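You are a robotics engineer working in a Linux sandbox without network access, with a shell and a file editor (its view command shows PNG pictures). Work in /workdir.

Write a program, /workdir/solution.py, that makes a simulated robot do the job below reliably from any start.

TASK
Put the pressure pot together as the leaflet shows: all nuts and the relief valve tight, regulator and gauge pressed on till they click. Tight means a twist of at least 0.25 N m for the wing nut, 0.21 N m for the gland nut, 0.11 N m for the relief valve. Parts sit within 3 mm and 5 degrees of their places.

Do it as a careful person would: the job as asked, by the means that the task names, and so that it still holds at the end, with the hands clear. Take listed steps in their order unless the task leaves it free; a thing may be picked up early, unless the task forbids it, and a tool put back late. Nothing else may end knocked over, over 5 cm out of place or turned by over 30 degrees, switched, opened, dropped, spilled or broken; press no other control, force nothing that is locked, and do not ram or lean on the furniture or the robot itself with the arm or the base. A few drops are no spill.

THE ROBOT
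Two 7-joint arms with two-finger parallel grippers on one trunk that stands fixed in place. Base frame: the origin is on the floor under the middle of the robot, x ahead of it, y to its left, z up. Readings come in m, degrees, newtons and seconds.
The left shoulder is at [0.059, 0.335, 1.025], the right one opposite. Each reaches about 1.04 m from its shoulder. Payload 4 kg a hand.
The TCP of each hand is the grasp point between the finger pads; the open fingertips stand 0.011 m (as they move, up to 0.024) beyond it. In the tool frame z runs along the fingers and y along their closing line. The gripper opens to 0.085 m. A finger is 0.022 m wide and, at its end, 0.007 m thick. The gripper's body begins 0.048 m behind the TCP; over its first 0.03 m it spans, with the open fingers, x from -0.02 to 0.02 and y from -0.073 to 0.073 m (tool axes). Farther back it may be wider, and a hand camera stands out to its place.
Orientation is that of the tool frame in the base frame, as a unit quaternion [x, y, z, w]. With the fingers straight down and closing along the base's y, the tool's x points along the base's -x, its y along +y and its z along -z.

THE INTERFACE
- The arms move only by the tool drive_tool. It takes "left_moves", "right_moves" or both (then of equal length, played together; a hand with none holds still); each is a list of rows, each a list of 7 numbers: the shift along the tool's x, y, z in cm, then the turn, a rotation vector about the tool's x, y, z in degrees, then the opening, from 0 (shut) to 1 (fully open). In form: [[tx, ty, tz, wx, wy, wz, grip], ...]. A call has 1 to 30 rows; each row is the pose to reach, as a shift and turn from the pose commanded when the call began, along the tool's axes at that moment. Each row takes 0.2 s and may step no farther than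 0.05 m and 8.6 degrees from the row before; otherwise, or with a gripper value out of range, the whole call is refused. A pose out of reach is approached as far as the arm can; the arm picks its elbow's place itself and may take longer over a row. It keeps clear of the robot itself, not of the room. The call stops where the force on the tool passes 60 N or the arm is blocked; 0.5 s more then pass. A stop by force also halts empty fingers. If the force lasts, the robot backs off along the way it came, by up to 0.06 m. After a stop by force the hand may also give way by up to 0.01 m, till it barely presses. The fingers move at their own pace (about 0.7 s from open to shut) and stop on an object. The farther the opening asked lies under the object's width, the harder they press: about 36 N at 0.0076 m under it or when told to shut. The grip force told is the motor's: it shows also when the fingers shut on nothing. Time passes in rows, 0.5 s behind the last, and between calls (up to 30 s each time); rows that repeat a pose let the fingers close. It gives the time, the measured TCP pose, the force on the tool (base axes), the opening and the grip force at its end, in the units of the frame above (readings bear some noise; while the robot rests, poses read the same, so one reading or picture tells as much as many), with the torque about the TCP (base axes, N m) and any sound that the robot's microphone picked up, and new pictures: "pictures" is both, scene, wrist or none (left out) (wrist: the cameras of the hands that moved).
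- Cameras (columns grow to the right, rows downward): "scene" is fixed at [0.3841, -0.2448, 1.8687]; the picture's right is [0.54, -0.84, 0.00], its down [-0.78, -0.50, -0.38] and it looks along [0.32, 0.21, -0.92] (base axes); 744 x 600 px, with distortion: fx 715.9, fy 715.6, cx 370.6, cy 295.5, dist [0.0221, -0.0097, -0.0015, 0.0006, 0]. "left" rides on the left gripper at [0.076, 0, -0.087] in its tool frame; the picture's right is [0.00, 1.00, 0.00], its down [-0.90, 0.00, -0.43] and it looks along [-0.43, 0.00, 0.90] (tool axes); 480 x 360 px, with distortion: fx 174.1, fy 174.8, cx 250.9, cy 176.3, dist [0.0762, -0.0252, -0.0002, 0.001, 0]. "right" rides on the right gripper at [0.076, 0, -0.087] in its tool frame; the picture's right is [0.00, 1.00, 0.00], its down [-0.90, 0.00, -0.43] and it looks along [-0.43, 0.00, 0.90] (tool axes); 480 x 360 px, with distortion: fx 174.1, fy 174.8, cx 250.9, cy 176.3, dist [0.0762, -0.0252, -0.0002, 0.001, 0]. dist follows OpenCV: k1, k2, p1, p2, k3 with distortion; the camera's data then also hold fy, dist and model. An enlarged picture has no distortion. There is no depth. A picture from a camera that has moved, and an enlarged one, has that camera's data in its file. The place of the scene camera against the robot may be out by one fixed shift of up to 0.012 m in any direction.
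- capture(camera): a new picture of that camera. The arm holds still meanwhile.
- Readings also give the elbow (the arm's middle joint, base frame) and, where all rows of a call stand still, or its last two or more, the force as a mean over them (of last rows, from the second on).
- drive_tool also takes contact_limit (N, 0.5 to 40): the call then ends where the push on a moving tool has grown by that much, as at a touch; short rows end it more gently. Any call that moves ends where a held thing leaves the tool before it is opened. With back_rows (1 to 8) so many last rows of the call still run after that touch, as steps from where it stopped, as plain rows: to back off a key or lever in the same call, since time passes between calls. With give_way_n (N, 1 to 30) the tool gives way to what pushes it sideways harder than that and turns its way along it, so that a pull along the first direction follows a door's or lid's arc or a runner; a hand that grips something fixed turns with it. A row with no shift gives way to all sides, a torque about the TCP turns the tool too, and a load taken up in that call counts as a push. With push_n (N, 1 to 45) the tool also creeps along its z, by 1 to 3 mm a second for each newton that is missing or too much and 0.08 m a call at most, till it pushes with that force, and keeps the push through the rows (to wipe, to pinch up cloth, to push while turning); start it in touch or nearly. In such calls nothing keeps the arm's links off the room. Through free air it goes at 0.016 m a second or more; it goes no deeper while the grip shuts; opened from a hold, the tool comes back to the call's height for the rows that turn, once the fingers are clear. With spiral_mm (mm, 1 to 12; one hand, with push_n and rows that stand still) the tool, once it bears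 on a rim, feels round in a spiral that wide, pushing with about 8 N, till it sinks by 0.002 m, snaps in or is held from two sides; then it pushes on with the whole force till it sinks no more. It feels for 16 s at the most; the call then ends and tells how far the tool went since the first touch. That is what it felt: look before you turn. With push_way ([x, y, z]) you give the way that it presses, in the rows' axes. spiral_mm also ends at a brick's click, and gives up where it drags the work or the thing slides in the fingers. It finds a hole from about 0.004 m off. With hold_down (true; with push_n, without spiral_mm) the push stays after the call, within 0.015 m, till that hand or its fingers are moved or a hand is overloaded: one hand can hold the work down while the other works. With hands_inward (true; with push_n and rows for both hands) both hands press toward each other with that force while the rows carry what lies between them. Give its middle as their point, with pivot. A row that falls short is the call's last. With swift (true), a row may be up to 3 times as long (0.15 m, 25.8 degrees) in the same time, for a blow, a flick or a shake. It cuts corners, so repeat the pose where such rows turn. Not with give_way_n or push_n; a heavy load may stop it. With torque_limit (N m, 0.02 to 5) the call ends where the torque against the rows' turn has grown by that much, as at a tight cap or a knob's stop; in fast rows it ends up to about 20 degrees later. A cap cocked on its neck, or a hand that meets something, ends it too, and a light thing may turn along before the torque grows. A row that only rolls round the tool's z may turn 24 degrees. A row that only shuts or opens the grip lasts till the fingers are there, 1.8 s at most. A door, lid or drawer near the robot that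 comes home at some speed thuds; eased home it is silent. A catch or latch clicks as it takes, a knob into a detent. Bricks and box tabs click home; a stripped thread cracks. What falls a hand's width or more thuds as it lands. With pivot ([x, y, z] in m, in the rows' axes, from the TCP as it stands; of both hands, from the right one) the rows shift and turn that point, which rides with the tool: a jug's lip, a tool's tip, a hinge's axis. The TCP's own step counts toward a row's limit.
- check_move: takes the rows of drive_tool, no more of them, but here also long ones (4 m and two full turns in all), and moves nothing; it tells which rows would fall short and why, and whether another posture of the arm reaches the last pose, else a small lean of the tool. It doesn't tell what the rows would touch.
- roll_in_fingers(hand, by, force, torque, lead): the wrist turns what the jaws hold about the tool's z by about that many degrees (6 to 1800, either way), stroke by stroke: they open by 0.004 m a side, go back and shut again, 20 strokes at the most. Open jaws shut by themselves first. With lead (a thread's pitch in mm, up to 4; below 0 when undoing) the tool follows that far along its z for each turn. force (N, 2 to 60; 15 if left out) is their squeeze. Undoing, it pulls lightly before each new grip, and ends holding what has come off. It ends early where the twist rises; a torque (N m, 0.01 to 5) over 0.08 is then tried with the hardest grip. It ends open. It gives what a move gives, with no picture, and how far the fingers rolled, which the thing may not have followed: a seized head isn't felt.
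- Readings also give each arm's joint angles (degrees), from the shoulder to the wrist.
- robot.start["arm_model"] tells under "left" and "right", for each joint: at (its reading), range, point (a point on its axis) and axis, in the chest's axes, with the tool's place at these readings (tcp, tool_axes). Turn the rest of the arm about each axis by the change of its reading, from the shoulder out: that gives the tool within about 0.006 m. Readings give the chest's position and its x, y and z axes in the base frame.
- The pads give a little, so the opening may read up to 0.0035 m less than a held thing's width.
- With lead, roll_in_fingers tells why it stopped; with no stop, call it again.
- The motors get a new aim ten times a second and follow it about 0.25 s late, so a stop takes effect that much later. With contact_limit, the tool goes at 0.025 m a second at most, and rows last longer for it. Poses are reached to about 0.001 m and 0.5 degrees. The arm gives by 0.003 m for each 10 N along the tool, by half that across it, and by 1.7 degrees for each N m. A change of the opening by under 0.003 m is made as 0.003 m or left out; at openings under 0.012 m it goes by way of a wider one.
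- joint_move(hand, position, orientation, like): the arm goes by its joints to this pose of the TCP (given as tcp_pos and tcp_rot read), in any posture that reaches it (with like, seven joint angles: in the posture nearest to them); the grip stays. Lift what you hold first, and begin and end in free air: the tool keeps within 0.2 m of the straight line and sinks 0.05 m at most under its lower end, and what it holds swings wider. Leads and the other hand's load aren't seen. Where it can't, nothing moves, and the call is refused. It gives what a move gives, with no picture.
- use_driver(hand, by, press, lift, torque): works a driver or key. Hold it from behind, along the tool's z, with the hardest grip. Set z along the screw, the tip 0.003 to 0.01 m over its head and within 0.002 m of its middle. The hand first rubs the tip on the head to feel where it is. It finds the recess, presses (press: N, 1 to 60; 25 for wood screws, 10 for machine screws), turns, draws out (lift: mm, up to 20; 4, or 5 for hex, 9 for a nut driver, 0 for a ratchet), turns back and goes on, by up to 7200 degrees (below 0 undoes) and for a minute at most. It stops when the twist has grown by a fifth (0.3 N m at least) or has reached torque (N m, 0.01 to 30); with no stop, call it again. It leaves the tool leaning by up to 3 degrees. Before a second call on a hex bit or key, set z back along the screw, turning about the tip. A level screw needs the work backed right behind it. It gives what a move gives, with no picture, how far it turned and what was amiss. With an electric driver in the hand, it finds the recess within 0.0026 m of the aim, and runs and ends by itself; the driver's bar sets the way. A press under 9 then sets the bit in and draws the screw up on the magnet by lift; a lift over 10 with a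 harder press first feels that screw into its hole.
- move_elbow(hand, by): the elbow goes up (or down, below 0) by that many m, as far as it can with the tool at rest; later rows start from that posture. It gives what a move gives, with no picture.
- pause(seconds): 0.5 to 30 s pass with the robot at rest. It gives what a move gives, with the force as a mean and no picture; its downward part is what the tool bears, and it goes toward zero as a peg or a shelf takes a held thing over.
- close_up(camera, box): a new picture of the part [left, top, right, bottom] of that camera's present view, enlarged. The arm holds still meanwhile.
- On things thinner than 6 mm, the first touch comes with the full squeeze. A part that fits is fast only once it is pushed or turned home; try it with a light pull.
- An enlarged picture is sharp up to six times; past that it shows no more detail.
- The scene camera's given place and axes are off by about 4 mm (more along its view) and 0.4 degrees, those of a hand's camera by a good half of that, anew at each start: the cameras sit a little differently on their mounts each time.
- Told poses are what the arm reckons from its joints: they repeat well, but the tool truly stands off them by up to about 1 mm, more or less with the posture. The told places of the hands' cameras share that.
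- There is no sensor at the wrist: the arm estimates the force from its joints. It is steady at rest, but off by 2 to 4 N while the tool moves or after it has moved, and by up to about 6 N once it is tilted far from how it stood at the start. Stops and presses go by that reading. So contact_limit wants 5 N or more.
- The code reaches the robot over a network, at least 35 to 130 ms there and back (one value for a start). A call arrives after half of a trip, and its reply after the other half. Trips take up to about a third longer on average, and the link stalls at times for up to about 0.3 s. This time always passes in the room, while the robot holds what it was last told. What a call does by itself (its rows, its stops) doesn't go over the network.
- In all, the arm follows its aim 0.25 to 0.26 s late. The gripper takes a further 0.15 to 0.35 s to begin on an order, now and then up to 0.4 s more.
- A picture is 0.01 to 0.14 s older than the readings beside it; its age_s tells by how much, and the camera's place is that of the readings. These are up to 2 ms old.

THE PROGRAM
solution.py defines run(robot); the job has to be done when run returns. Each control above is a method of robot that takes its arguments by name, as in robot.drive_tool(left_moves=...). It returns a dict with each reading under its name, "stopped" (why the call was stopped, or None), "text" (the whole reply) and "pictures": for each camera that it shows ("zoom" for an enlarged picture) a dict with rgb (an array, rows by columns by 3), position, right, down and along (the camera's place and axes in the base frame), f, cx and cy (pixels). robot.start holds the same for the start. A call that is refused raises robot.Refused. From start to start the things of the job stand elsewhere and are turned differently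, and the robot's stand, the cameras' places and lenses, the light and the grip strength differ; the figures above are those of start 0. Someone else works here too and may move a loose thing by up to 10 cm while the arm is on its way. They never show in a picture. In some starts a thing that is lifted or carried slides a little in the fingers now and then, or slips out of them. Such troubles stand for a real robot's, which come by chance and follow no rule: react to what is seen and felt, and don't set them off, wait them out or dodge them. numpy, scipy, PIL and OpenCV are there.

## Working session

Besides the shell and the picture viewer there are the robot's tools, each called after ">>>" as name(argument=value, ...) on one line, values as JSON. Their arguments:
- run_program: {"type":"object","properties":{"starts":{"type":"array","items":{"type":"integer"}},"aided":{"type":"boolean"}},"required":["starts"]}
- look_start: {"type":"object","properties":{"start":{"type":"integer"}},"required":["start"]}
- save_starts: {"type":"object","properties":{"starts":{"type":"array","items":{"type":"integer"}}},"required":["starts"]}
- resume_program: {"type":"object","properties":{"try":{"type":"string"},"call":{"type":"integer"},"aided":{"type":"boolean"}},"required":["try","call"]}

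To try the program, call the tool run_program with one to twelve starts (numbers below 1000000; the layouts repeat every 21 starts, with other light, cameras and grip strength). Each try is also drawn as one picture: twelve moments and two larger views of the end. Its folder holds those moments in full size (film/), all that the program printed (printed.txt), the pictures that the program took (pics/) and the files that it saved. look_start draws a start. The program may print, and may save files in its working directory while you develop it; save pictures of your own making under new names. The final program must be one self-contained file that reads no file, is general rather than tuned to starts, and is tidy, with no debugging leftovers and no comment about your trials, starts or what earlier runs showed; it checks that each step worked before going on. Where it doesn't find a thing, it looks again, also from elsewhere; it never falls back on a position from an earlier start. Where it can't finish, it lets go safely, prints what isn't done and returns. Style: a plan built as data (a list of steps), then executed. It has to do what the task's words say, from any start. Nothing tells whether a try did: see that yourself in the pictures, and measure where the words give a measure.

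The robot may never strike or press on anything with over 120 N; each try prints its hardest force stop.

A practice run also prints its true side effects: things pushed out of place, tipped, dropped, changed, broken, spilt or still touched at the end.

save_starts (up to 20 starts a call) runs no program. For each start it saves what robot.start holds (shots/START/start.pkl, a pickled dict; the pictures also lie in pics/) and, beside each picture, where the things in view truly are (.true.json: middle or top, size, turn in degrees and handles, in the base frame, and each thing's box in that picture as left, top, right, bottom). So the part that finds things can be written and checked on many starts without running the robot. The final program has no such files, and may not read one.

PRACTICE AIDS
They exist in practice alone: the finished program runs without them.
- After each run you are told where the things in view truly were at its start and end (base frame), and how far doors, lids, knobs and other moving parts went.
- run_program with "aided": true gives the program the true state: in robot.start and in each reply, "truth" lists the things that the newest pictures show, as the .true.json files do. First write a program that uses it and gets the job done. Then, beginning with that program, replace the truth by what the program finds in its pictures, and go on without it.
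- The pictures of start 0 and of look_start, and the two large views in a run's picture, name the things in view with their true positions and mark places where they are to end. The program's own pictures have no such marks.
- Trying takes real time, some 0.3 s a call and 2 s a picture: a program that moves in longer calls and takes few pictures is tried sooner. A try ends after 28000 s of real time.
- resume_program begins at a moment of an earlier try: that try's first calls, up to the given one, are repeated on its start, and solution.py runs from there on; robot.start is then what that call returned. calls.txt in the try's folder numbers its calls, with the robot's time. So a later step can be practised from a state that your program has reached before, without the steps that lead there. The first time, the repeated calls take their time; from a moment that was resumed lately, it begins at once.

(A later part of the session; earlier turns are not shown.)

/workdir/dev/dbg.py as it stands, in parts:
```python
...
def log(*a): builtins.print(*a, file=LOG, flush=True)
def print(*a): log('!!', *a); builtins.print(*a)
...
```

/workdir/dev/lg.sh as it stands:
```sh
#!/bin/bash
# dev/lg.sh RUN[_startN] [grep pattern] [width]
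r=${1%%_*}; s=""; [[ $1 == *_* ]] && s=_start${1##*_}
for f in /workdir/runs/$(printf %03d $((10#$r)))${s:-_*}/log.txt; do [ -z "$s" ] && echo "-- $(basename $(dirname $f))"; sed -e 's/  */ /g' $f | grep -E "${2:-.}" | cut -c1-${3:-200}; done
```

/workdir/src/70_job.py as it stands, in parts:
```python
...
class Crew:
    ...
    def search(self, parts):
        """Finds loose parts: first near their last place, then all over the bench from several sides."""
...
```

```bash
cd /workdir; cat > dev/tw.py <<'E'
import sys,re,glob
run,kind=sys.argv[1],sys.argv[2]
for f in sorted(glob.glob('/workdir/runs/%03d_*/log.txt'%int(run))):
    if len(sys.argv)>3 and not any(s in f for s in sys.argv[3:]): continue
    on=False; out=[]; prev=None; tot=0
    for l in open(f):
        if l.startswith('> screw_on'):
            on=kind in l; prev=None; tot=0
            if on: out.append('\n  ')
        elif l.startswith(('> inspect','!!')) and on: out.append('|'); prev=None
        elif l.startswith('> pick'): on=False
        m=on and re.search(r' n(\d+) (\S*) *\(\S+ \S+ (\S+)\) yaw(\S+).*Mz (\S+) gap(\S+)/(\d+)',l)
        if m:
            n,opt,z,yaw,mz,gap,g=m.groups(); yaw=float(yaw)
            if prev is not None and int(g)>5 and prev[1]>5:
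                d=(prev[0]-yaw+20)%360-20
                if d>1: tot+=d; out.append('%s%+.0f%s'%('' if d>170 or 85<d<95 else '[%.0f]'%d,float(mz)*100,('S' if 'STOP' in l else '')+('' if gap==g0 else '(%s)'%gap)))
            else: g0=gap if tot==0 else g0
            prev=(yaw,int(g))
        if on and l.startswith('> inspect'): out.append('=%.0f'%tot)
        if on and 'inspect' in l and 'fit' in l: out.append(re.search(r' d(\S+)',l).group(1)[-4:]+'/T'+(re.search(r'TRUE(\S+)',l) or 'xx')[1][-4:])
    print(f.split('/')[-2][-3:],' '.join(out)[3:520])
E
python3 dev/tw.py 28 wing
```

```text
100  +12 +14 +13 +6 -6 -3 -7 +10 +1 +8 -2 -5 +5 [79]-2S(16.4) [4]+24 [4]+25 [4]+17 [4]+13 [4]+34 [4]+37 [4]+44 [4]+47 [4]+47 [4]+47 [4]+40 [31]+3S [3]+56 [4]+75(17.2) [2]+72(17.2) | =2655 +0.6/T-1.2
101  +18 +2 -4 +9 -2 -4 -9 +8 -8 -4 -8(16.4) -12(16.4) [121]+3S [3]+48 [4]+56 [4]+48 [4]+62(17.2) [2]+68(17.2) | =2298 +0.2/T-0.8
102  +10 +3 +3 +7 +1 +1 +11 -14 -5 -6 -1 -3(16.4) [120]-10S [4]+1 [4]+10 [4]+29 [4]+52 [4]+54(17.2) [2]+62(17.2) | =2301 +1.5/T-2.1
103 
104 
105  +4 +30 +16 +20 +25 +26 +18 +21 +17 +12 +18 +17 +15(16.4) [67]+19S(16.4) [4]+43(16.4) [4]+49 [4]+54 [4]+41 [4]+37 [4]+44 [4]+47 [4]+55 [4]+53 [4]+53 [4]+53 [30]+30S [3]+97(17.2) [2]+101(17.2) | =2638 +0.2/T-0.8
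106  -8 -16 +1 +8(16.3) -1(16.3) +3(16.3) -3(16.3) [102]+12S(16.3) [4]+11(16.3) [4]-5(16.3) [4]+3(16.3) [4]-1(16.3) [4]-5(16.3) [4]-19(16.3) [4]-22(16.3) [4]-14(16.3) [4]-4(16.3) [4]-1(16.3) [4]+8(16.3) [35]-2(16.3) -2(16.3) -5(16.3) +3(16.3) [53]+10S(16.3) [4]+15(16.3) [4]+16(16.3) [4]+13(16.3) [4]+17(16.3) [4]+16(16.3) [4]+3(16.3) [4]+5(16.3) [4]+0(16.3) [4]+2(16.3) [4]+3(16.3) [4]+0(16.3) [83]+16(16.3) [16]+13S(16.3) [4]+16(16.3) [4]+6(16.3) [4]+1(16.3) [4]+3(16.3) [4]+2(16.3) [4]+11(16.3) [4]+7(16.3) [4]+8(16.3)
107  +5 +32 +12 +27 +13 +24 +20 +14 +16(16.5) +29(16.5) +18(16.5) +26(16.5) +19(16.5) [117]+11S [4]+38 [4]+33 [4]+9 [4]+53 [4]+64 [4]+33 [4]+13 [4]+60 [4]+65(17.1) [1]+82(17.1) | =2639 -0.7/T+0.1
108  -13 -7 -8 -19 -5 -3 [31]+12S [4]+1 [4]-20 [4]-19 [4]-10 [4]-13 [4]-7 [4]-2 [4]-7 [4]-16 [4]-14 [4]-16 [105]-11 +11 -3 +16S [4]+19 [4]+3 [4]-6 [4]-9 [4]-6 [4]+2 [4]-7 [4]-10 [4]+1 [4]-4 [4]+5 [47]-19 +2 +2 -5 [124]-7S [4]+27 [4]+42 [4]+46 [4]+46 [4]+48 [4]+41(17.2) [4]+39(17.2) [4]+44(17.2) [4]+53(17.2) [4]+61(17.2) [4]+62(17.2) [7]+15S [3]+45 [4]+41 [4]+48(17.2) [4]+56(17.2) [4]+45(17.2) [4]+44(17.2) [4]+33(17.2) [4]+38(17.2) [4]+34(17.2) [4]+52(17.2) [4]+40(17.2) [2]+61(18.0) | =2711 | | | | | |
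109  +4 +20 -4 +16 +1 +5 -6 +31S [4]+49 [4]+37 [4]+20 [4]+13 [4]+14 [4]+10 [4]+4 [4]+12 [4]+5 [4]-8 [4]-8 [137]-1 +18 +7 +12 +19 [57]+20S [4]+35(16.4) [4]+32(16.4) [4]+45(16.4) [4]+24(16.4) [4]+26(16.4) [4]+37(16.4) [4]+39(16.4) [4]+38(16.4) [4]+48 [4]+49 [4]+34 [53]+6S [3]+53 [4]+84(17.2) [2]+94(17.2) | =2646 +0.2/T-0.8
110  -5 -12 +0 -13 -2 -26 -25 -36 +8 -10 -9 +3 -12 [99]-25S [4]-9 [4]+6 [4]+2 [4]-2 [4]+11 [4]+13 [4]+28(17.3) [4]+34(17.3) [4]+52(17.3) [4]+50(17.3) [4]+46(17.3) [38]+31(17.3) [2]+64(17.5) | =2667 | | | | | |
111  -4 [3]-20 [1]+11 [1]-1(16.5) | [22]-14(16.5) | | | 
   -14 -17 -18 +8 +1 +8 -2 -9 -5 -7 -4(16.5) +16(16.5) -3(16.5) -3(16.5) [120]-6S [4]+11 [4]+30 [4]+50 [4]+50 [4]+50(17.1) [2]+49(17.1) | =2829 +1.4/T-2.0
```

```bash
cd /workdir; python3 dev/tw.py 28 gland | cut -c1-200 | grep =; python3 dev/tw.py 28 valve | cut -c1-330 | grep =; dev/lg.sh 28_106 "^(!!|>| fit| tries)" 130 | sed -n '/screw_on [a-z]* valve/,/^!!/p' | grep fit; dev/lg.sh 28 "^ #" | grep -oE "^--.*|gap(30|31|19|20)\.[0-9]/[1-9][0-9]" | awk '/^--/{printf "\n%s",$2;n=0;next} {if(++n==3)printf " %s",$0}' | tr '\n' ' '
```

```text
100  -6 +11 +5 +2(30.4) +8(30.4) -5(30.0) +16(30.0) [15]-20S(30.0) [2]-11S(30.0) | =1359 +0.5/T-0.5
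101  +3 +7 -1 +13 +6 +3 +14 [37]-2S(30.0) | =1362 +0.4/T-0.4
102  -10 +4 +1 +1 +1 +5(30.0) -3(30.0) [28]-16S(30.0) [3]-9S(30.0) [1]+0S(30.0) | =1377 +0.9/T-0.9
105  -5 -1 -12 -3 -8 -1 -5 [20]-10S [1]-13S | =1354 +0.4/T-0.4
106  +6(29.9) +2(29.9) +10(29.9) +1(29.9) -4(29.9) +11(29.9) [19]-25S(29.9) [2]-18S(29.9) | =1101 +1.0/T-1.0
107  +11 -1 -4 +7 -5 +3 [25]-13S(29.9) [7]+17(29.9) [147]+12 [21]-8S(29.9) | =1280 +1.3/T-0.3
109  +11 +2(30.4) +11(30.4) +10(30.0) +23(30.0) +5(30.0) +26(30.0) [14]-13S(30.0) | =1351 +0.8/T-0.8
111  -2 -7(30.3) -13(30.3) [167]-4S(30.0) [8]-4(30.0) [5]-10(30.0) +2(30.0) [53]-16S(30.0) [8]-2(30.0) [119]-8(30.0) +17(30.0) [46]-1S(30.0) | =1385 +0.6/T-0.6
100  +2 -3(19.6) -2(19.6) -12(19.6) -5(19.6) +0(19.6) +1(19.6) -10(19.6) +1(19.6) -1(19.6) -10(19.6) -5(19.6) -1(19.6) -5(19.6) -5(19.6) -4(19.6) +20(19.6) +21(19.6) +20 [25]-21S [7]+7 [57]+26(19.6) +18(19.6) [36]-2 | =2141 +0.8/T+0.2
101  +10 +11 +8 +5 +9 +11 +10 +9 -2 +12 +7 +11 +4 +7 +6 +7 +13 +23 [40]+5S [8]+7 [42]+27 +17 +23 [36]+21(19.6) | =2110 +0.8/T+0.2
102  +7 -7 +2 +1 -6 +0 -9 -8 -17 +2 -12 -23 -8 +4 -11 -3 +19 +11 +16 +21 +26 [36]-8 | =2112 +1.2/T-0.2
105  -10 -13 +1 -4 -10 -17 -4 -18 -10 -15 -6 -14 -11 -11 +0 -7 +2 +9 +3 +7 [18]-16S [7]+5 [65]-2 [35]+1(19.6) | =2119 +2.3/T-1.3 [54]+15 +4 +8 +8 +24 [40]-23S [8]+1 [42]+14 [63]-10S(19.6) [7]+19 [19]+9 -3 [62]-14S(19.6) [8]+10 [20]-1 [64]-10S [7]+12 [19]-1 [6]-19S(19.6) [8]+11 [64]-2 | =3057 +1.7/T-0.7
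106  +6 +8 -4 +9 +2 +1 +1 -6 +2 +10 +2 -5 +8 +8 -4 +22 +14 +18 +20 +19 [36]+11(20.0) | =1833 +2.7/T-1.7 [54]+12 +23 [28]-13S(20.0) [8]+19(20.0) [54]+8 +20 +17 +20 +8 +26(20.0) +11(20.0) +19(20.0) +23(20.0) [83]+23(20.0) | =2865 +2.4/T-0.4 [7]+18(20.0) +18(20.0) [50]-1S [7]+23(20.0) [31]+19(20.0) +22(20.0) +27(20.0) +20(20.0) +22
107  +0 -3 -2 -8 -5 -5 +1 -3 -8 -7 -3 +0 -1 -3 -5 +20(19.7) +12 +5 +12 +12 [15]-10S [8]+23 [13]+19(19.7) | =1834 +1.1/T-0.1
109  -2 -1 +8 +3 +9 +0 +15 -5 +8 +8 +7 -3 +8 +1 +5 -1 +38 [23]-4S(20.0) [8]+27(20.0) [59]+34 [4]-14S(20.0) [8]+22(20.0) [78]+45 [4]-8S(20.0) [7]+24(20.0) [78]+35 [3]-6S(20.0) [7]+27(20.0) [80]+29 [35]+13(20.0) | =2123 +1.4/T-0.4
111  -20 +5 [78]-10S [8]-5 [4]-29 -20 +2 -11 -24 -9 -11 -9 -5 -19 -1 -4 -1 [29]-5S [8]-15 [53]+0 [79]-24S [8]+11 [4]+12 [3]-33S(20.1) [7]+7S [8]+22 [71]+7 [25]-12S(20.1) [8]-4(20.1) [56]+6 [3]-14S(20.1) [8]-11(20.1) [80]-5 +0 [34]-10(20.1) | =2121 +1.2/T-0.2
 fit110 check_load valve (509.5 -6.7 892.7) yaw 9.2 tilt 0.2 q0.86 d+0.0+0.0+0.0 TRUE-0.5+0.7+0.3 y-0 t0
 fit111 sight_seat closed pot (573.8 4.5 740.0) yaw -5.3 tilt 0.0 q0.84 d-0.5-0.6+0.0 TRUE+0.2+0.5-0.0 y-1 t0
 fit112 sight_seat ? (573.7 4.5 740.1) yaw -5.3 tilt 0.0 q0.86 d-0.0+0.0+0.0 
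 fit113 sight closed pot (574.3 4.7 740.8) yaw -5.6 tilt 0.0 q0.88 d+0.6+0.2+0.8 TRUE-0.3+0.3-0.8 y-0 t0
 fit114 sight closed pot (574.4 4.7 740.0) yaw -5.6 tilt 0.0 q0.85 d+0.1-0.0+0.0 TRUE-0.4+0.3+0.0 y-0 t0
 fit115 inspect valve (529.6 8.9 860.7) yaw 0.0 tilt 0.3 q0.69 d-0.1-0.1+2.7 TRUE-0.6+0.1-1.7 y+0 t1
 fit116 sight closed pot (573.9 4.5 741.1) yaw -5.7 tilt 0.0 q0.88 d+1.1-0.2+1.1 TRUE-0.9+0.5-1.1 y-0 t0
 fit117 sight closed pot (574.2 4.5 740.0) yaw -6.0 tilt 0.0 q0.83 d+0.3-0.0+0.0 TRUE-1.2+0.5+0.0 y+0 t0
 fit118 inspect valve (529.3 9.0 860.4) yaw -0.0 tilt 0.5 q0.59 d-0.2-0.1+2.4 TRUE-0.3-0.0-0.4 y+0 t1
 fit119 sight closed pot (573.9 4.9 741.0) yaw -5.9 tilt 0.0 q0.88 d+1.2+0.4+1.0 TRUE-0.9+0.1-1.0 y-0 t0
 fit120 sight closed pot (574.2 4.9 740.0) yaw -6.2 tilt 0.0 q0.84 d+0.3+0.0+0.0 TRUE-1.2+0.1+0.0 y+0 t0
 fit121 inspect valve (529.3 9.6 860.5) yaw 0.0 tilt 1.2 q0.59 d-0.1-0.2+2.5 TRUE-0.3-0.6-0.5 y+0 t1
 028_start100 gap30.8/38 028_start101 gap30.8/33 028_start102 gap30.8/35 028_start103 028_start104 028_start105 gap30.0/36 028_start106 gap30.4/36 028_start107 gap30.7/32 028_start108 028_start109 gap30.8/44 028_start110 028_start111 gap30.9/33
```

```bash
cd /workdir; dev/lg.sh 28_107 . 125 | sed -n '/pick tube/,/^!!/p' | grep -E "check_load|sight_seat|con=|tries" | sed -e 's/ q[0-9]*,[0-9-]*//' | cut -c1-125 | head -16; echo ==111; dev/lg.sh 28_111 . 125 | sed -n '/pick wing/,/^!!/p' | grep -E "check_load|sight_seat|con=" | head -13;  dev/lg.sh 28_111 . 220 | grep -B2 "stopped on its" | head -2
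```

```text
 #369 t606 l n1 con=7 (599.1 384.0 903.2) yaw-180.0 ln0.3 F 1 1 0 Mz 0.17 gap26.4/0 
 tries 0.84 0.84 0.84
 fit92 check_load tube (598.3 384.1 748.0) yaw -0.0 tilt 0.1 q0.84 d-0.1+0.7-0.0 TRUE-0.3+0.9-0.0 y-0 t0
 tries 0.89
 fit93 check_load tube (554.6 -0.5 903.4) yaw -35.7 tilt 0.1 q0.89 d-0.2-0.1-0.0 TRUE+0.4+0.5-0.4 y-0 t0
 fit94 sight_seat closed pot (575.6 -15.3 740.0) yaw 9.3 tilt 0.0 q0.64 d-0.2-0.6+0.0 TRUE+0.4-0.7-0.0 y-0 t0
 fit95 sight_seat ? (575.7 -15.3 740.0) yaw 9.3 tilt 0.0 q0.74 d+0.2-0.0+0.0 
 #381 t624 l n6 con=7 (576.5 -15.8 913.0) yaw144.3 ln0.3 F 2 -0 2 Mz 0.32 gap11.9/32 STOP-force row 6 
 tries 0.85
 fit96 check_load tube (577.0 -15.3 765.6) yaw -35.7 tilt 0.4 q0.85 d+0.1-0.0+0.0 TRUE+0.0+0.3-0.6 y-0 t0
 #387 t635 l n6 con=7 (576.8 -15.5 913.0) yaw144.3 ln0.7 F 2 -0 4 Mz 0.19 gap11.9/32 STOP-force row 6 
 tries 0.86
 fit97 check_load tube (576.2 -16.4 764.7) yaw -35.6 tilt 0.4 q0.86 d+0.0+0.0+0.0 TRUE+0.8+1.4+0.3 y-0 t1
 #393 t646 l n6 con=7 (576.8 -15.5 913.1) yaw144.3 ln0.4 F 1 -0 2 Mz 0.07 gap11.6/32 STOP-force row 6 
 tries 0.84
 fit98 check_load tube (575.7 -14.7 766.3) yaw -35.6 tilt 0.3 q0.84 d+0.1+0.0+0.0 TRUE+1.3-0.3-0.3 y-0 t0
==111
 #255 t374 r n1 con=7 (582.3 -214.6 776.0) yaw-84.7 ln0.0 F 1 -1 0 Mz 0.06 gap26.1/0 q86,62 
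 fit75 check_load wing nut (582.6 -214.4 748.0) yaw 5.6 tilt 0.0 q0.79 d+0.3+0.1+0.0 TRUE-0.6+0.4-0.0 y+0 t0
 fit76 check_load wing nut (667.2 -26.3 892.6) yaw 29.8 tilt 20.3 q0.49 d-3.0+6.0+2.6 TRUE+2.8-5.7-2.6 y+4 t0
 fit77 sight_seat closed pot (577.5 -4.9 740.0) yaw -2.9 tilt 0.0 q0.67 d+1.2+1.0-0.0 TRUE-1.5-1.1+0.0 y-0 t0
 fit78 sight_seat ? (577.1 -5.2 740.0) yaw -2.9 tilt 0.0 q0.44 d-0.3-0.3+0.0 
 #268 t389 r n1 con=7 (658.9 -7.9 893.0) yaw-66.2 ln20.2 F 0 -1 1 Mz 0.03 gap16.8/32 q30,71 STOP-force row 1 
 fit79 check_load wing nut (660.2 -8.9 875.4) yaw 27.2 tilt 0.2 q0.40 d+0.3+0.2-0.0 TRUE+0.8-4.1-3.4 y+7 t10
 #274 t393 r n1 con=7 (659.5 -7.8 892.5) yaw-65.6 ln20.4 F -0 -2 1 Mz 0.02 gap16.8/33 q29,72 STOP-force row 1 
 fit80 check_load wing nut (658.4 -2.7 876.5) yaw 28.0 tilt 19.7 q0.51 d-2.7+6.8+2.1 TRUE+3.6-11.3-4.5 y+7 t7
 #280 t400 r n1 con=7 (658.7 -7.5 888.7) yaw-66.9 ln39.9 F -3 -3 6 Mz 0.43 gap16.5/33 q18,70 
 fit81 check_load wing nut (661.5 -13.3 875.7) yaw 28.4 tilt 18.1 q0.58 d+1.2-4.4+3.8 TRUE+1.5-3.7-9.7 y+8 t23
 #288 t408 r n1 con=7 (658.6 -9.0 890.5) yaw-68.1 ln21.6 F -1 -2 2 Mz 0.19 gap16.5/33 q27,70 STOP-force row 1 
 fit82 check_load wing nut (659.3 -9.8 877.1) yaw 27.6 tilt 6.1 q0.58 d+0.1-0.4-0.1 TRUE+1.7-6.2-5.1 y+7 t5
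 fit97 check_load wing nut (582.5 -212.8 799.9) yaw 6.2 tilt 2.2 q0.54 d+0.0+0.0-0.0 TRUE-0.5-2.2-1.9 y+8 t3
 #417 t523 r n1 (581.9 -205.1 823.1) yaw-90.3 ln29.2 F 0 -2 -0 Mz -0.24 gap0.0/26 q74,43 stopped in row 1 (right hand): the held thing left the tool; the commanded pose is now the measured one
```

```bash
cd /workdir; dev/lg.sh 28 "check_load wing|tries" 120 | grep -B1 "check_load wing" | grep -v "^--$" | awk '/tries/{t=$2" "$3" "$4" "$5;next}{print t, $1, $10, $11, $13}' | head -22 | paste - - ; python3 - <<'E'
import cv2,numpy as np
fs=['111/fit075','111/fit076','111/fit078','111/fit081']
ims=[cv2.resize(cv2.imread('runs/028_start%s_0.jpg'%f),(400,300)) for f in fs]
cv2.imwrite('/tmp/a.png',np.hstack(ims))
E
```

```text
0.79 0.79 0.79  fit80 tilt 0.0 d+0.1+0.0+0.0	0.66    fit81 tilt 0.1 d-0.0+0.0+0.0
0.78 0.78 0.78  fit74 tilt 0.0 d+0.1-0.0+0.0	0.64    fit75 tilt 0.2 d+0.0+0.0+0.0
0.78 0.78 0.78  fit74 tilt 0.0 d-0.0-0.0+0.0	0.68    fit75 tilt 0.3 d-0.1-0.0+0.0
0.74 0.75 0.74  fit74 tilt 0.0 d+0.1+0.1+0.0	0.55    fit75 tilt 0.1 d-0.0-0.0+0.0
0.75 0.75 0.75  fit75 tilt 0.0 d+0.4+0.2+0.0	0.63    fit76 tilt 0.2 d-0.0-0.0+0.0
0.79 0.79 0.79  fit81 tilt 0.0 d+0.2-0.0+0.0	0.64    fit82 tilt 0.1 d-0.0-0.0+0.0
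0.73 0.73 0.73  fit74 tilt 0.0 d+0.1+0.3+0.0	0.62    fit75 tilt 0.3 d-0.0-0.0+0.0
0.82 0.82 0.82  fit74 tilt 0.0 d+0.1+0.3+0.0	0.58    fit75 tilt 0.2 d-0.1+0.0-0.0
0.78 0.79 0.78  fit74 tilt 0.0 d+0.1+0.2+0.0	0.62    fit75 tilt 0.3 d+0.0-0.0+0.0
0.79 0.79 0.79  fit75 tilt 0.0 d+0.3+0.1+0.0	0.37 0.43 0.48 0.38 fit76 tilt 20.3 d-3.0+6.0+2.6
0.40    fit79 tilt 0.2 d+0.3+0.2-0.0	0.46 0.48 0.45 0.46 fit80 tilt 19.7 d-2.7+6.8+2.1
```

View /tmp/a.png

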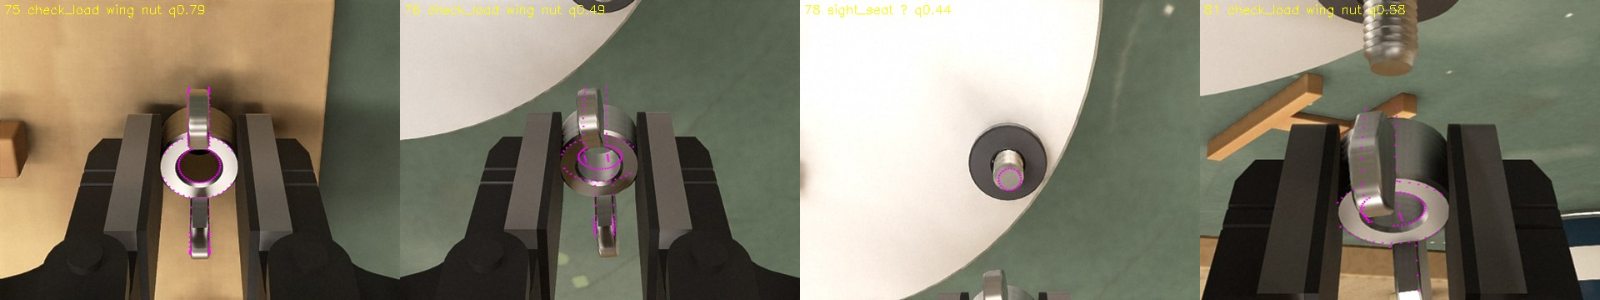

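```bash
cd /workdir
dev/lg.sh 28_100 . 140 | sed -n '/line_up [a-z]* regulator/,$p' | sed -e 's/ q[0-9]*,[0-9-]*//' | grep -vE "tries|scan|sight closed" | head -18; dev/lg.sh 28 "inspect gauge|heard" 140 | sed -e 's/ q[0-9]*,[0-9-]*//' | grep -oE "^--.*|F -?[0-9]+ -?[0-9]+ -?[0-9]+|heard.*|d[+-].*" | tr '\n' ' ' | sed 's/-- 028_start/\n/g' | cut -c1-170
```

```text
> line_up left regulator
 #629 t1111 l n8 (597.8 202.2 972.2) yaw100.1 ln0.1 F -0 -0 1 Mz -0.13 gap29.6/38 
 #630 t1113 l n7 (622.4 60.9 972.4) yaw64.5 ln0.1 F -0 1 2 Mz -0.08 gap29.6/38 
 #631 t1114 l n2 (622.6 60.7 941.5) yaw64.5 ln0.1 F 1 -0 2 Mz -0.09 gap29.6/38 
 fit134 check_load regulator (622.6 60.3 896.2) yaw -25.5 tilt 0.1 q0.77 d+0.0-0.0-0.0 TRUE-0.1+0.1-0.2 y-6 t0
 fit135 sight_seat closed pot (574.0 14.2 740.0) yaw -25.9 tilt 0.0 q0.90 d+0.6+0.1+0.0 TRUE-1.0+0.8-0.0 y-0 t0
 fit136 sight_seat ? (574.1 14.2 740.0) yaw -25.9 tilt 0.0 q0.90 d+0.0+0.0+0.0 
 #635 t1117 l n2 (612.6 38.6 928.5) yaw64.5 ln0.1 F -0 0 2 Mz 0.00 gap29.6/37 
 #636 t1118 l n1 (612.8 38.5 920.0) yaw64.5 ln0.1 F -1 1 2 Mz -0.01 gap29.6/38 
 #637 t1119 l n1 con=7 (612.6 38.1 905.8) yaw64.5 ln0.1 F -0 0 3 Mz 0.00 gap29.6/38 STOP-force row 1 
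 #638 t1120 l n1 con=40 (612.5 38.0 905.4) yaw64.4 ln0.2 F -3 1 14 Mz 0.00 gap29.6/38 
 #639 t1121 l n1 con=40 (612.6 37.8 905.2) yaw64.4 ln0.4 F -5 2 20 Mz 0.01 gap29.6/38 
 #640 t1122 l n1 con=40 (612.8 37.8 904.5) yaw64.5 ln0.6 F -8 4 28 Mz 0.05 gap29.6/38 
 #641 t1123 l n1 con=40 (612.3 37.6 898.8) yaw64.8 ln0.6 F -8 3 29 Mz 0.05 gap29.6/37 heard: snap
 #642 t1124 l n1 (612.3 37.6 898.9) yaw64.7 ln0.3 F -0 -2 4 Mz 0.03 gap29.6/38 
 #643 t1125 l n1 (612.7 38.6 898.6) yaw64.2 ln0.2 F 1 0 3 Mz -0.11 gap37.6/0 
> inspect left regulator regulator
 #644 t1126 l n2 (612.3 38.2 951.0) yaw64.2 ln0.4 F -0 -0 2 Mz -0.02 gap37.6/0 

100 F -7 5 28 heard: snap d+0.1-0.2+0.8 TRUE+0.2-0.2-0.8 y-0 t1 F -8 3 29 heard: snap 
101 F -10 7 34 heard: snap d+0.0-0.2+0.5 TRUE+0.8+0.5-0.5 y-0 t1 
102 F -8 5 27 heard: snap d+0.1+0.2+1.3 TRUE+1.0+1.6-1.3 y+0 t1 
103 
104 
105 F -9 3 25 heard: snap d+0.4+0.1+0.8 TRUE+0.1-0.0-0.8 y-0 t1 
106 
107 F -5 5 27 heard: snap d+0.2+0.1+0.8 TRUE+1.3+0.6-0.8 y-1 t1 
108 
109 F -4 3 26 heard: snap d+0.2+0.0+1.0 TRUE+1.3+0.5-1.0 y-0 t1 
110 
111 F -5 4 24 heard: snap d+0.2+0.1+0.9 TRUE+0.7+1.2-0.9 y-0 t1 
```

```bash
cd /workdir; wc -l src/*; ls; ls dev
```

```text
   83 src/10_head.py
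  143 src/20_shapes.py
  221 src/30_vision.py
  228 src/40_hand.py
   65 src/50_plan.py
  172 src/60_bench.py
  547 src/70_job.py
   13 src/80_run.py
 1472 total
__pycache__
dev
pics
runs
shots
solution.py
src
start0
b0.sh
b1.py
base.py
base0.py
build.sh
dbg.py
ed.py
fits.py
full.py
lg.sh
lib.py
mk.sh
sheet.py
surv.py
sv.py
t_a.py
t_cal.py
tw.py
v0.py
x1.py
```

```bash
cd /workdir; cat src/10_head* src/20_shapes*
```

```text
"""Puts the pressure pot together as its leaflet shows."""
import re
from contextlib import suppress
from dataclasses import dataclass, field
from functools import lru_cache
from itertools import product

import cv2
import numpy as np
from scipy.ndimage import gaussian_filter1d, map_coordinates
from scipy.spatial.transform import Rotation

MM = 0.001
UP = np.array([0.0, 0.0, 1.0])
BALL = np.vstack([np.eye(3), -np.eye(3)])
BENCH = 0.74


# ---------------------------------------------------------------- poses

def unit(v):
    v = np.asarray(v, float)
    return v / np.maximum(np.linalg.norm(v, axis=-1, keepdims=True), 1e-12)


def turn(axis, degrees):
    return Rotation.from_rotvec(np.asarray(axis, float) * degrees, degrees=True).as_matrix()


def heading(v):
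    return float(np.degrees(np.arctan2(v[1], v[0])))


def toward(degrees):
    return np.array([np.cos(np.radians(degrees)), np.sin(np.radians(degrees)), 0.0])


def wrap(degrees, period=360.0):
    return (degrees + period / 2) % period - period / 2


def flat(v):
    """The length of a vector as seen from above."""
    return float(np.hypot(v[0], v[1]))


class Pose:
    """A frame: its origin p and its axes R (columns)."""

    def __init__(self, p=(0, 0, 0), R=None):
        self.p = np.array(p, float)
        self.R = np.eye(3) if R is None else np.array(R, float)

    @staticmethod
    def upright(p, yaw=0.0):
        return Pose(p, turn(UP, yaw))

    def __matmul__(self, other):
        return Pose(self(other.p), self.R @ other.R)

    def __call__(self, points):
        return np.asarray(points, float) @ self.R.T + self.p

    def inverse(self):
        return Pose(-self.R.T @ self.p, self.R.T)

    def shifted(self, by):
        return Pose(self.p + by, self.R)

    def at_height(self, z):
        return Pose([*self.p[:2], z], self.R)

    def turned(self, R):
        return Pose(self.p, R @ self.R)

    @property
    def yaw(self):
        return heading(self.R[:, 0])

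    @property
    def tilt(self):
        return float(np.degrees(np.arccos(np.clip(self.R[2, 2], -1, 1))))

# ---------------------------------------------------------------- what the parts look like
# Sizes are in mm, from the middle of a part's underside. An edge has a look: the cue (a colour
# measure) that steps across it, and whether that is higher or lower inside. It may show only on
# the side of the part that is near the camera, or only on the far one.

LIGHTER, DARKER, RED, NOT_RED, BLUE, BRASS, NOT_BRASS = (0, 1), (0, -1), (1, 1), (1, -1), (2, 1), (3, 1), (3, -1)
ANY = (-1, 0)
ALL, NEAR, FAR = 0, 1, -1


def edge_rows(points, along, outward, look, side):
    return np.column_stack([points * MM, unit(along), unit(outward), np.tile([*look, side], (len(points), 1))])


def ring(z, r, look, side=ALL, at=(0, 0), n=None):
    n = n or int(np.clip(5 * r, 24, 120))
    a = (np.arange(n) + 0.5) * 2 * np.pi / n
    out = np.column_stack([np.cos(a), np.sin(a), 0 * a])
    return edge_rows(out * r + [*at, z], np.cross(UP, out), out, look, side)


def line(a, b, outward, look, side=ALL, n=6):
    a, b = np.array(a, float), np.array(b, float)
    points = a + (b - a) * ((np.arange(n) + 0.5) / n)[:, None]
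    return edge_rows(points, np.tile(b - a, (n, 1)), np.tile(outward, (n, 1)), look, side)


def drum(z0, z1, r, look, at=(0, 0)):
    """The outline of an upright cylinder."""
    return np.vstack([ring(z1, r, look, FAR, at), ring(z0, r, look, NEAR, at)])


def bore(z0, z1, r, look):
    """The outline of what shows through a hole."""
    return np.vstack([ring(z1, r, look, NEAR), ring(z0, r, look, FAR)])


def hexagon(z, r, at):
    corners = [toward(a) * r + [*at, z] for a in range(0, 420, 60)]
    return np.vstack([line(p + 0.1 * (q - p), q + 0.1 * (p - q), np.cross(q - p, UP), ANY, n=5)
                      for p, q in zip(corners, corners[1:])])


def wings():
    corners = [(15, 4), (19, 14), (15, 19.7), (10, 18)]
    return np.vstack([line((x, s * r0, z0), (x, s * r1, z1), (x, 0, 0), ANY, n=5)
                      for s in (1, -1) for x in (2, -2) for (r0, z0), (r1, z1) in zip(corners, corners[1:])])


def raised(edges, z):
    return edges + np.eye(edges.shape[1])[2] * z * MM


@dataclass
class Shape:
    body: np.ndarray                     # edges that look the same however the part is turned
    solids: list                         # upright cylinders (x, y, r, z0, z1)
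    marks: np.ndarray = None             # edges that tell how it is turned
    flanks: list = field(default_factory=list)   # (x, y, r, z0, z1, look): sides of cylinders
    period: float = 360.0
    sketch: np.ndarray = None            # edges to search by, where the body's are too fine for that

    def __post_init__(self):
        self.solids = np.array(self.solids, float).reshape(-1, 5) * MM
        self.radius = float(max(np.hypot(x, y) + r for x, y, r, _, _ in self.solids))
        self.height = float(self.solids[:, 4].max())

    @property
    def plain(self):
        """The same part as it looks from afar."""
        return Shape(self.body if self.sketch is None else self.sketch, self.solids / MM)

    def near(self, at, radius):
        """The same part with only the marks round one spot."""
        return Shape(self.marks[np.hypot(*(self.marks[:, :2] / MM - at[:2]).T) < radius], self.solids / MM)


STUDS = [tuple(toward(a)[:2] * 83) for a in (0, 120, -120)]
PIN, VALVE_PORT, REGULATOR_PORT, GAUGE_PORT = (-86.4, 0), (-45, 0), (24, 38), (24, -38)
PORTS = {VALVE_PORT: (5, 23.5), REGULATOR_PORT: (5.7, 27), GAUGE_PORT: (4, 27)}      # radius and top
LID_SEAT = 104
NEEDLE, ACROSS_NEEDLE = toward(135), toward(225)
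STUD_TIPS = [ring(125.5, 2.95, ANY, at=at) for at in STUDS]
LID_RIM = ring(6, 95.2, LIGHTER, FAR, n=160)
LID_MARKS = np.vstack([ring(6, 8, RED, at=PIN), ring(33.3, 5.4, DARKER), ring(34, 6.2, DARKER)]
                      + [hexagon(14, 10.5, at) for at in PORTS]
                      + [ring(top, r - 1.1, ANY, at=at) for at, (r, top) in PORTS.items()])
LID_SOLIDS = [(0, 0, 95.2, 0, 6), (0, 0, 13, 6, 25), (0, 0, 10, 25, 33.3)] + [(*at, 9, 6, 14) for at in PORTS] \
    + [(*at, r, 14, top - 0.5) for at, (r, top) in PORTS.items()]
POT_SOLIDS = [(0, 0, 65, 0, 94), (0, 0, 95, 94, 100), (*PIN, 3, 100, 111.3)] + [(*at, 4, 100, 123) for at in STUDS]

SHAPES = {
    "pot": Shape(
        np.vstack([ring(100, 95.05, LIGHTER, FAR, n=160), ring(94.5, 95.7, LIGHTER, NEAR)]), POT_SOLIDS,
        np.vstack([drum(100, 111.3, 3, RED, PIN)] + STUD_TIPS), [(*PIN, 3, 101, 110.5, RED)]),
    "liner": Shape(
        np.vstack([ring(95, 61.1, LIGHTER, FAR), ring(95, 59.2, DARKER), ring(95, 61.1, ANY, NEAR)]),
        [(0, 0, 60.5, 0, 95)], sketch=ring(95, 61.1, LIGHTER)),
    "gasket": Shape(
        np.vstack([drum(0.3, 3.7, 76.3, RED), bore(0.3, 3.7, 66, NOT_RED)]),
        [(*(toward(a)[:2] * 71), 5, 0, 4) for a in range(0, 360, 10)]),
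    "lid": Shape(
        np.vstack([LID_RIM, ring(0.5, 95.7, LIGHTER, NEAR)]), LID_SOLIDS,
        np.vstack([LID_MARKS] + [ring(6, 4.5, DARKER, at=at) for at in STUDS])),
    "closed pot": Shape(
        raised(LID_RIM, LID_SEAT),
        POT_SOLIDS + [(x, y, r, z0 + LID_SEAT, z1 + LID_SEAT) for x, y, r, z0, z1 in LID_SOLIDS],
        np.vstack([raised(LID_MARKS, LID_SEAT)] + STUD_TIPS)),
    "washer": Shape(
        np.vstack([drum(0.3, 3.4, 10.93, DARKER), ring(4, 10.4, LIGHTER), ring(4, 4.95, DARKER),
                   ring(3.4, 4.38, LIGHTER, NEAR)]), [(0, 0, 11, 0, 4)],
        sketch=np.vstack([drum(0.3, 3.4, 10.93, ANY), ring(3.4, 4.38, ANY)])),
    "wing nut": Shape(
        np.vstack([ring(10.3, 4.31, DARKER, n=48), ring(11, 7.9, ANY)]),
        [(0, 0, 8.5, 0, 10.4)] + [(0, y, 2.2, 4, 19) for y in (-17, -14, -11, 11, 14, 17)],
        wings(), period=180.0),
    "tube": Shape(
        np.vstack([ring(152, 2.93, DARKER, n=36), ring(152, 4.5, LIGHTER, n=36), ring(150.1, 5.96, ANY, FAR),
                   ring(126.2, 8.8, ANY), ring(121.8, 8.6, ANY, NEAR)]),
        [(0, 0, 5, 0, 122), (0, 0, 8.8, 122, 126), (0, 0, 6, 126, 150.5), (0, 0, 4.5, 150.5, 152)],
        flanks=[(0, 0, 6, 130, 149, ANY), (0, 0, 5, 3, 115, ANY)]),
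    "gland nut": Shape(
        np.vstack([ring(15.3, 7.15, DARKER, n=48), ring(15.3, 14.93, ANY),
                   ring(15.1, 15.3, BRASS, FAR), ring(0.6, 15.5, BRASS, NEAR)]), [(0, 0, 15.5, 0, 15.3)]),
    "valve": Shape(
        np.vstack([ring(33.9, 7.54, RED, FAR), ring(26.6, 6.7, RED, NEAR), ring(22, 9.92, BRASS, FAR),
                   ring(0.7, 10, BRASS, NEAR)]),
        [(0, 0, 10, 0, 22), (0, 0, 7.5, 27, 34), (0, 0, 6, 22, 36)],
        flanks=[(0, 0, 10, 2, 21, BRASS), (0, 0, 7.5, 28, 33, RED)]),
    "regulator": Shape(
        np.vstack([ring(58, 11, LIGHTER), ring(55.6, 13.2, BLUE, FAR), ring(40.5, 13.9, BLUE, NEAR),
                   ring(18.8, 14.87, DARKER, NEAR)]),
        [(0, 0, 11, 0, 18), (0, 0, 15, 18, 39), (0, 0, 13.3, 39, 56), (0, 0, 11, 56, 58), (0, 23, 4, 24, 32)],
        np.vstack([line((x, 17, 28), (x, 27, 28), (x, 0, 0), NOT_BRASS, n=10) for x in (4.4, -4.4)]
                  + [line((-3, 28, 29), (3, 28, 29), (0, 1, 0), NOT_BRASS)]),
        [(0, 0, 14, 42, 54, BLUE), (0, 0, 15, 20, 37, DARKER)]),
    "gauge": Shape(
        np.vstack([ring(37.3, 17.97, LIGHTER), drum(20, 36, 20.4, DARKER)]),
        [(0, 0, 11, 0, 19), (0, 0, 20.5, 19, 36)],
        np.vstack([line(NEEDLE * 3 + side * 0.45 + UP * 37.3, NEEDLE * 13 + side * 0.45 + UP * 37.3, side, DARKER, n=14)
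                   for side in (ACROSS_NEEDLE, -ACROSS_NEEDLE)])),
}
```

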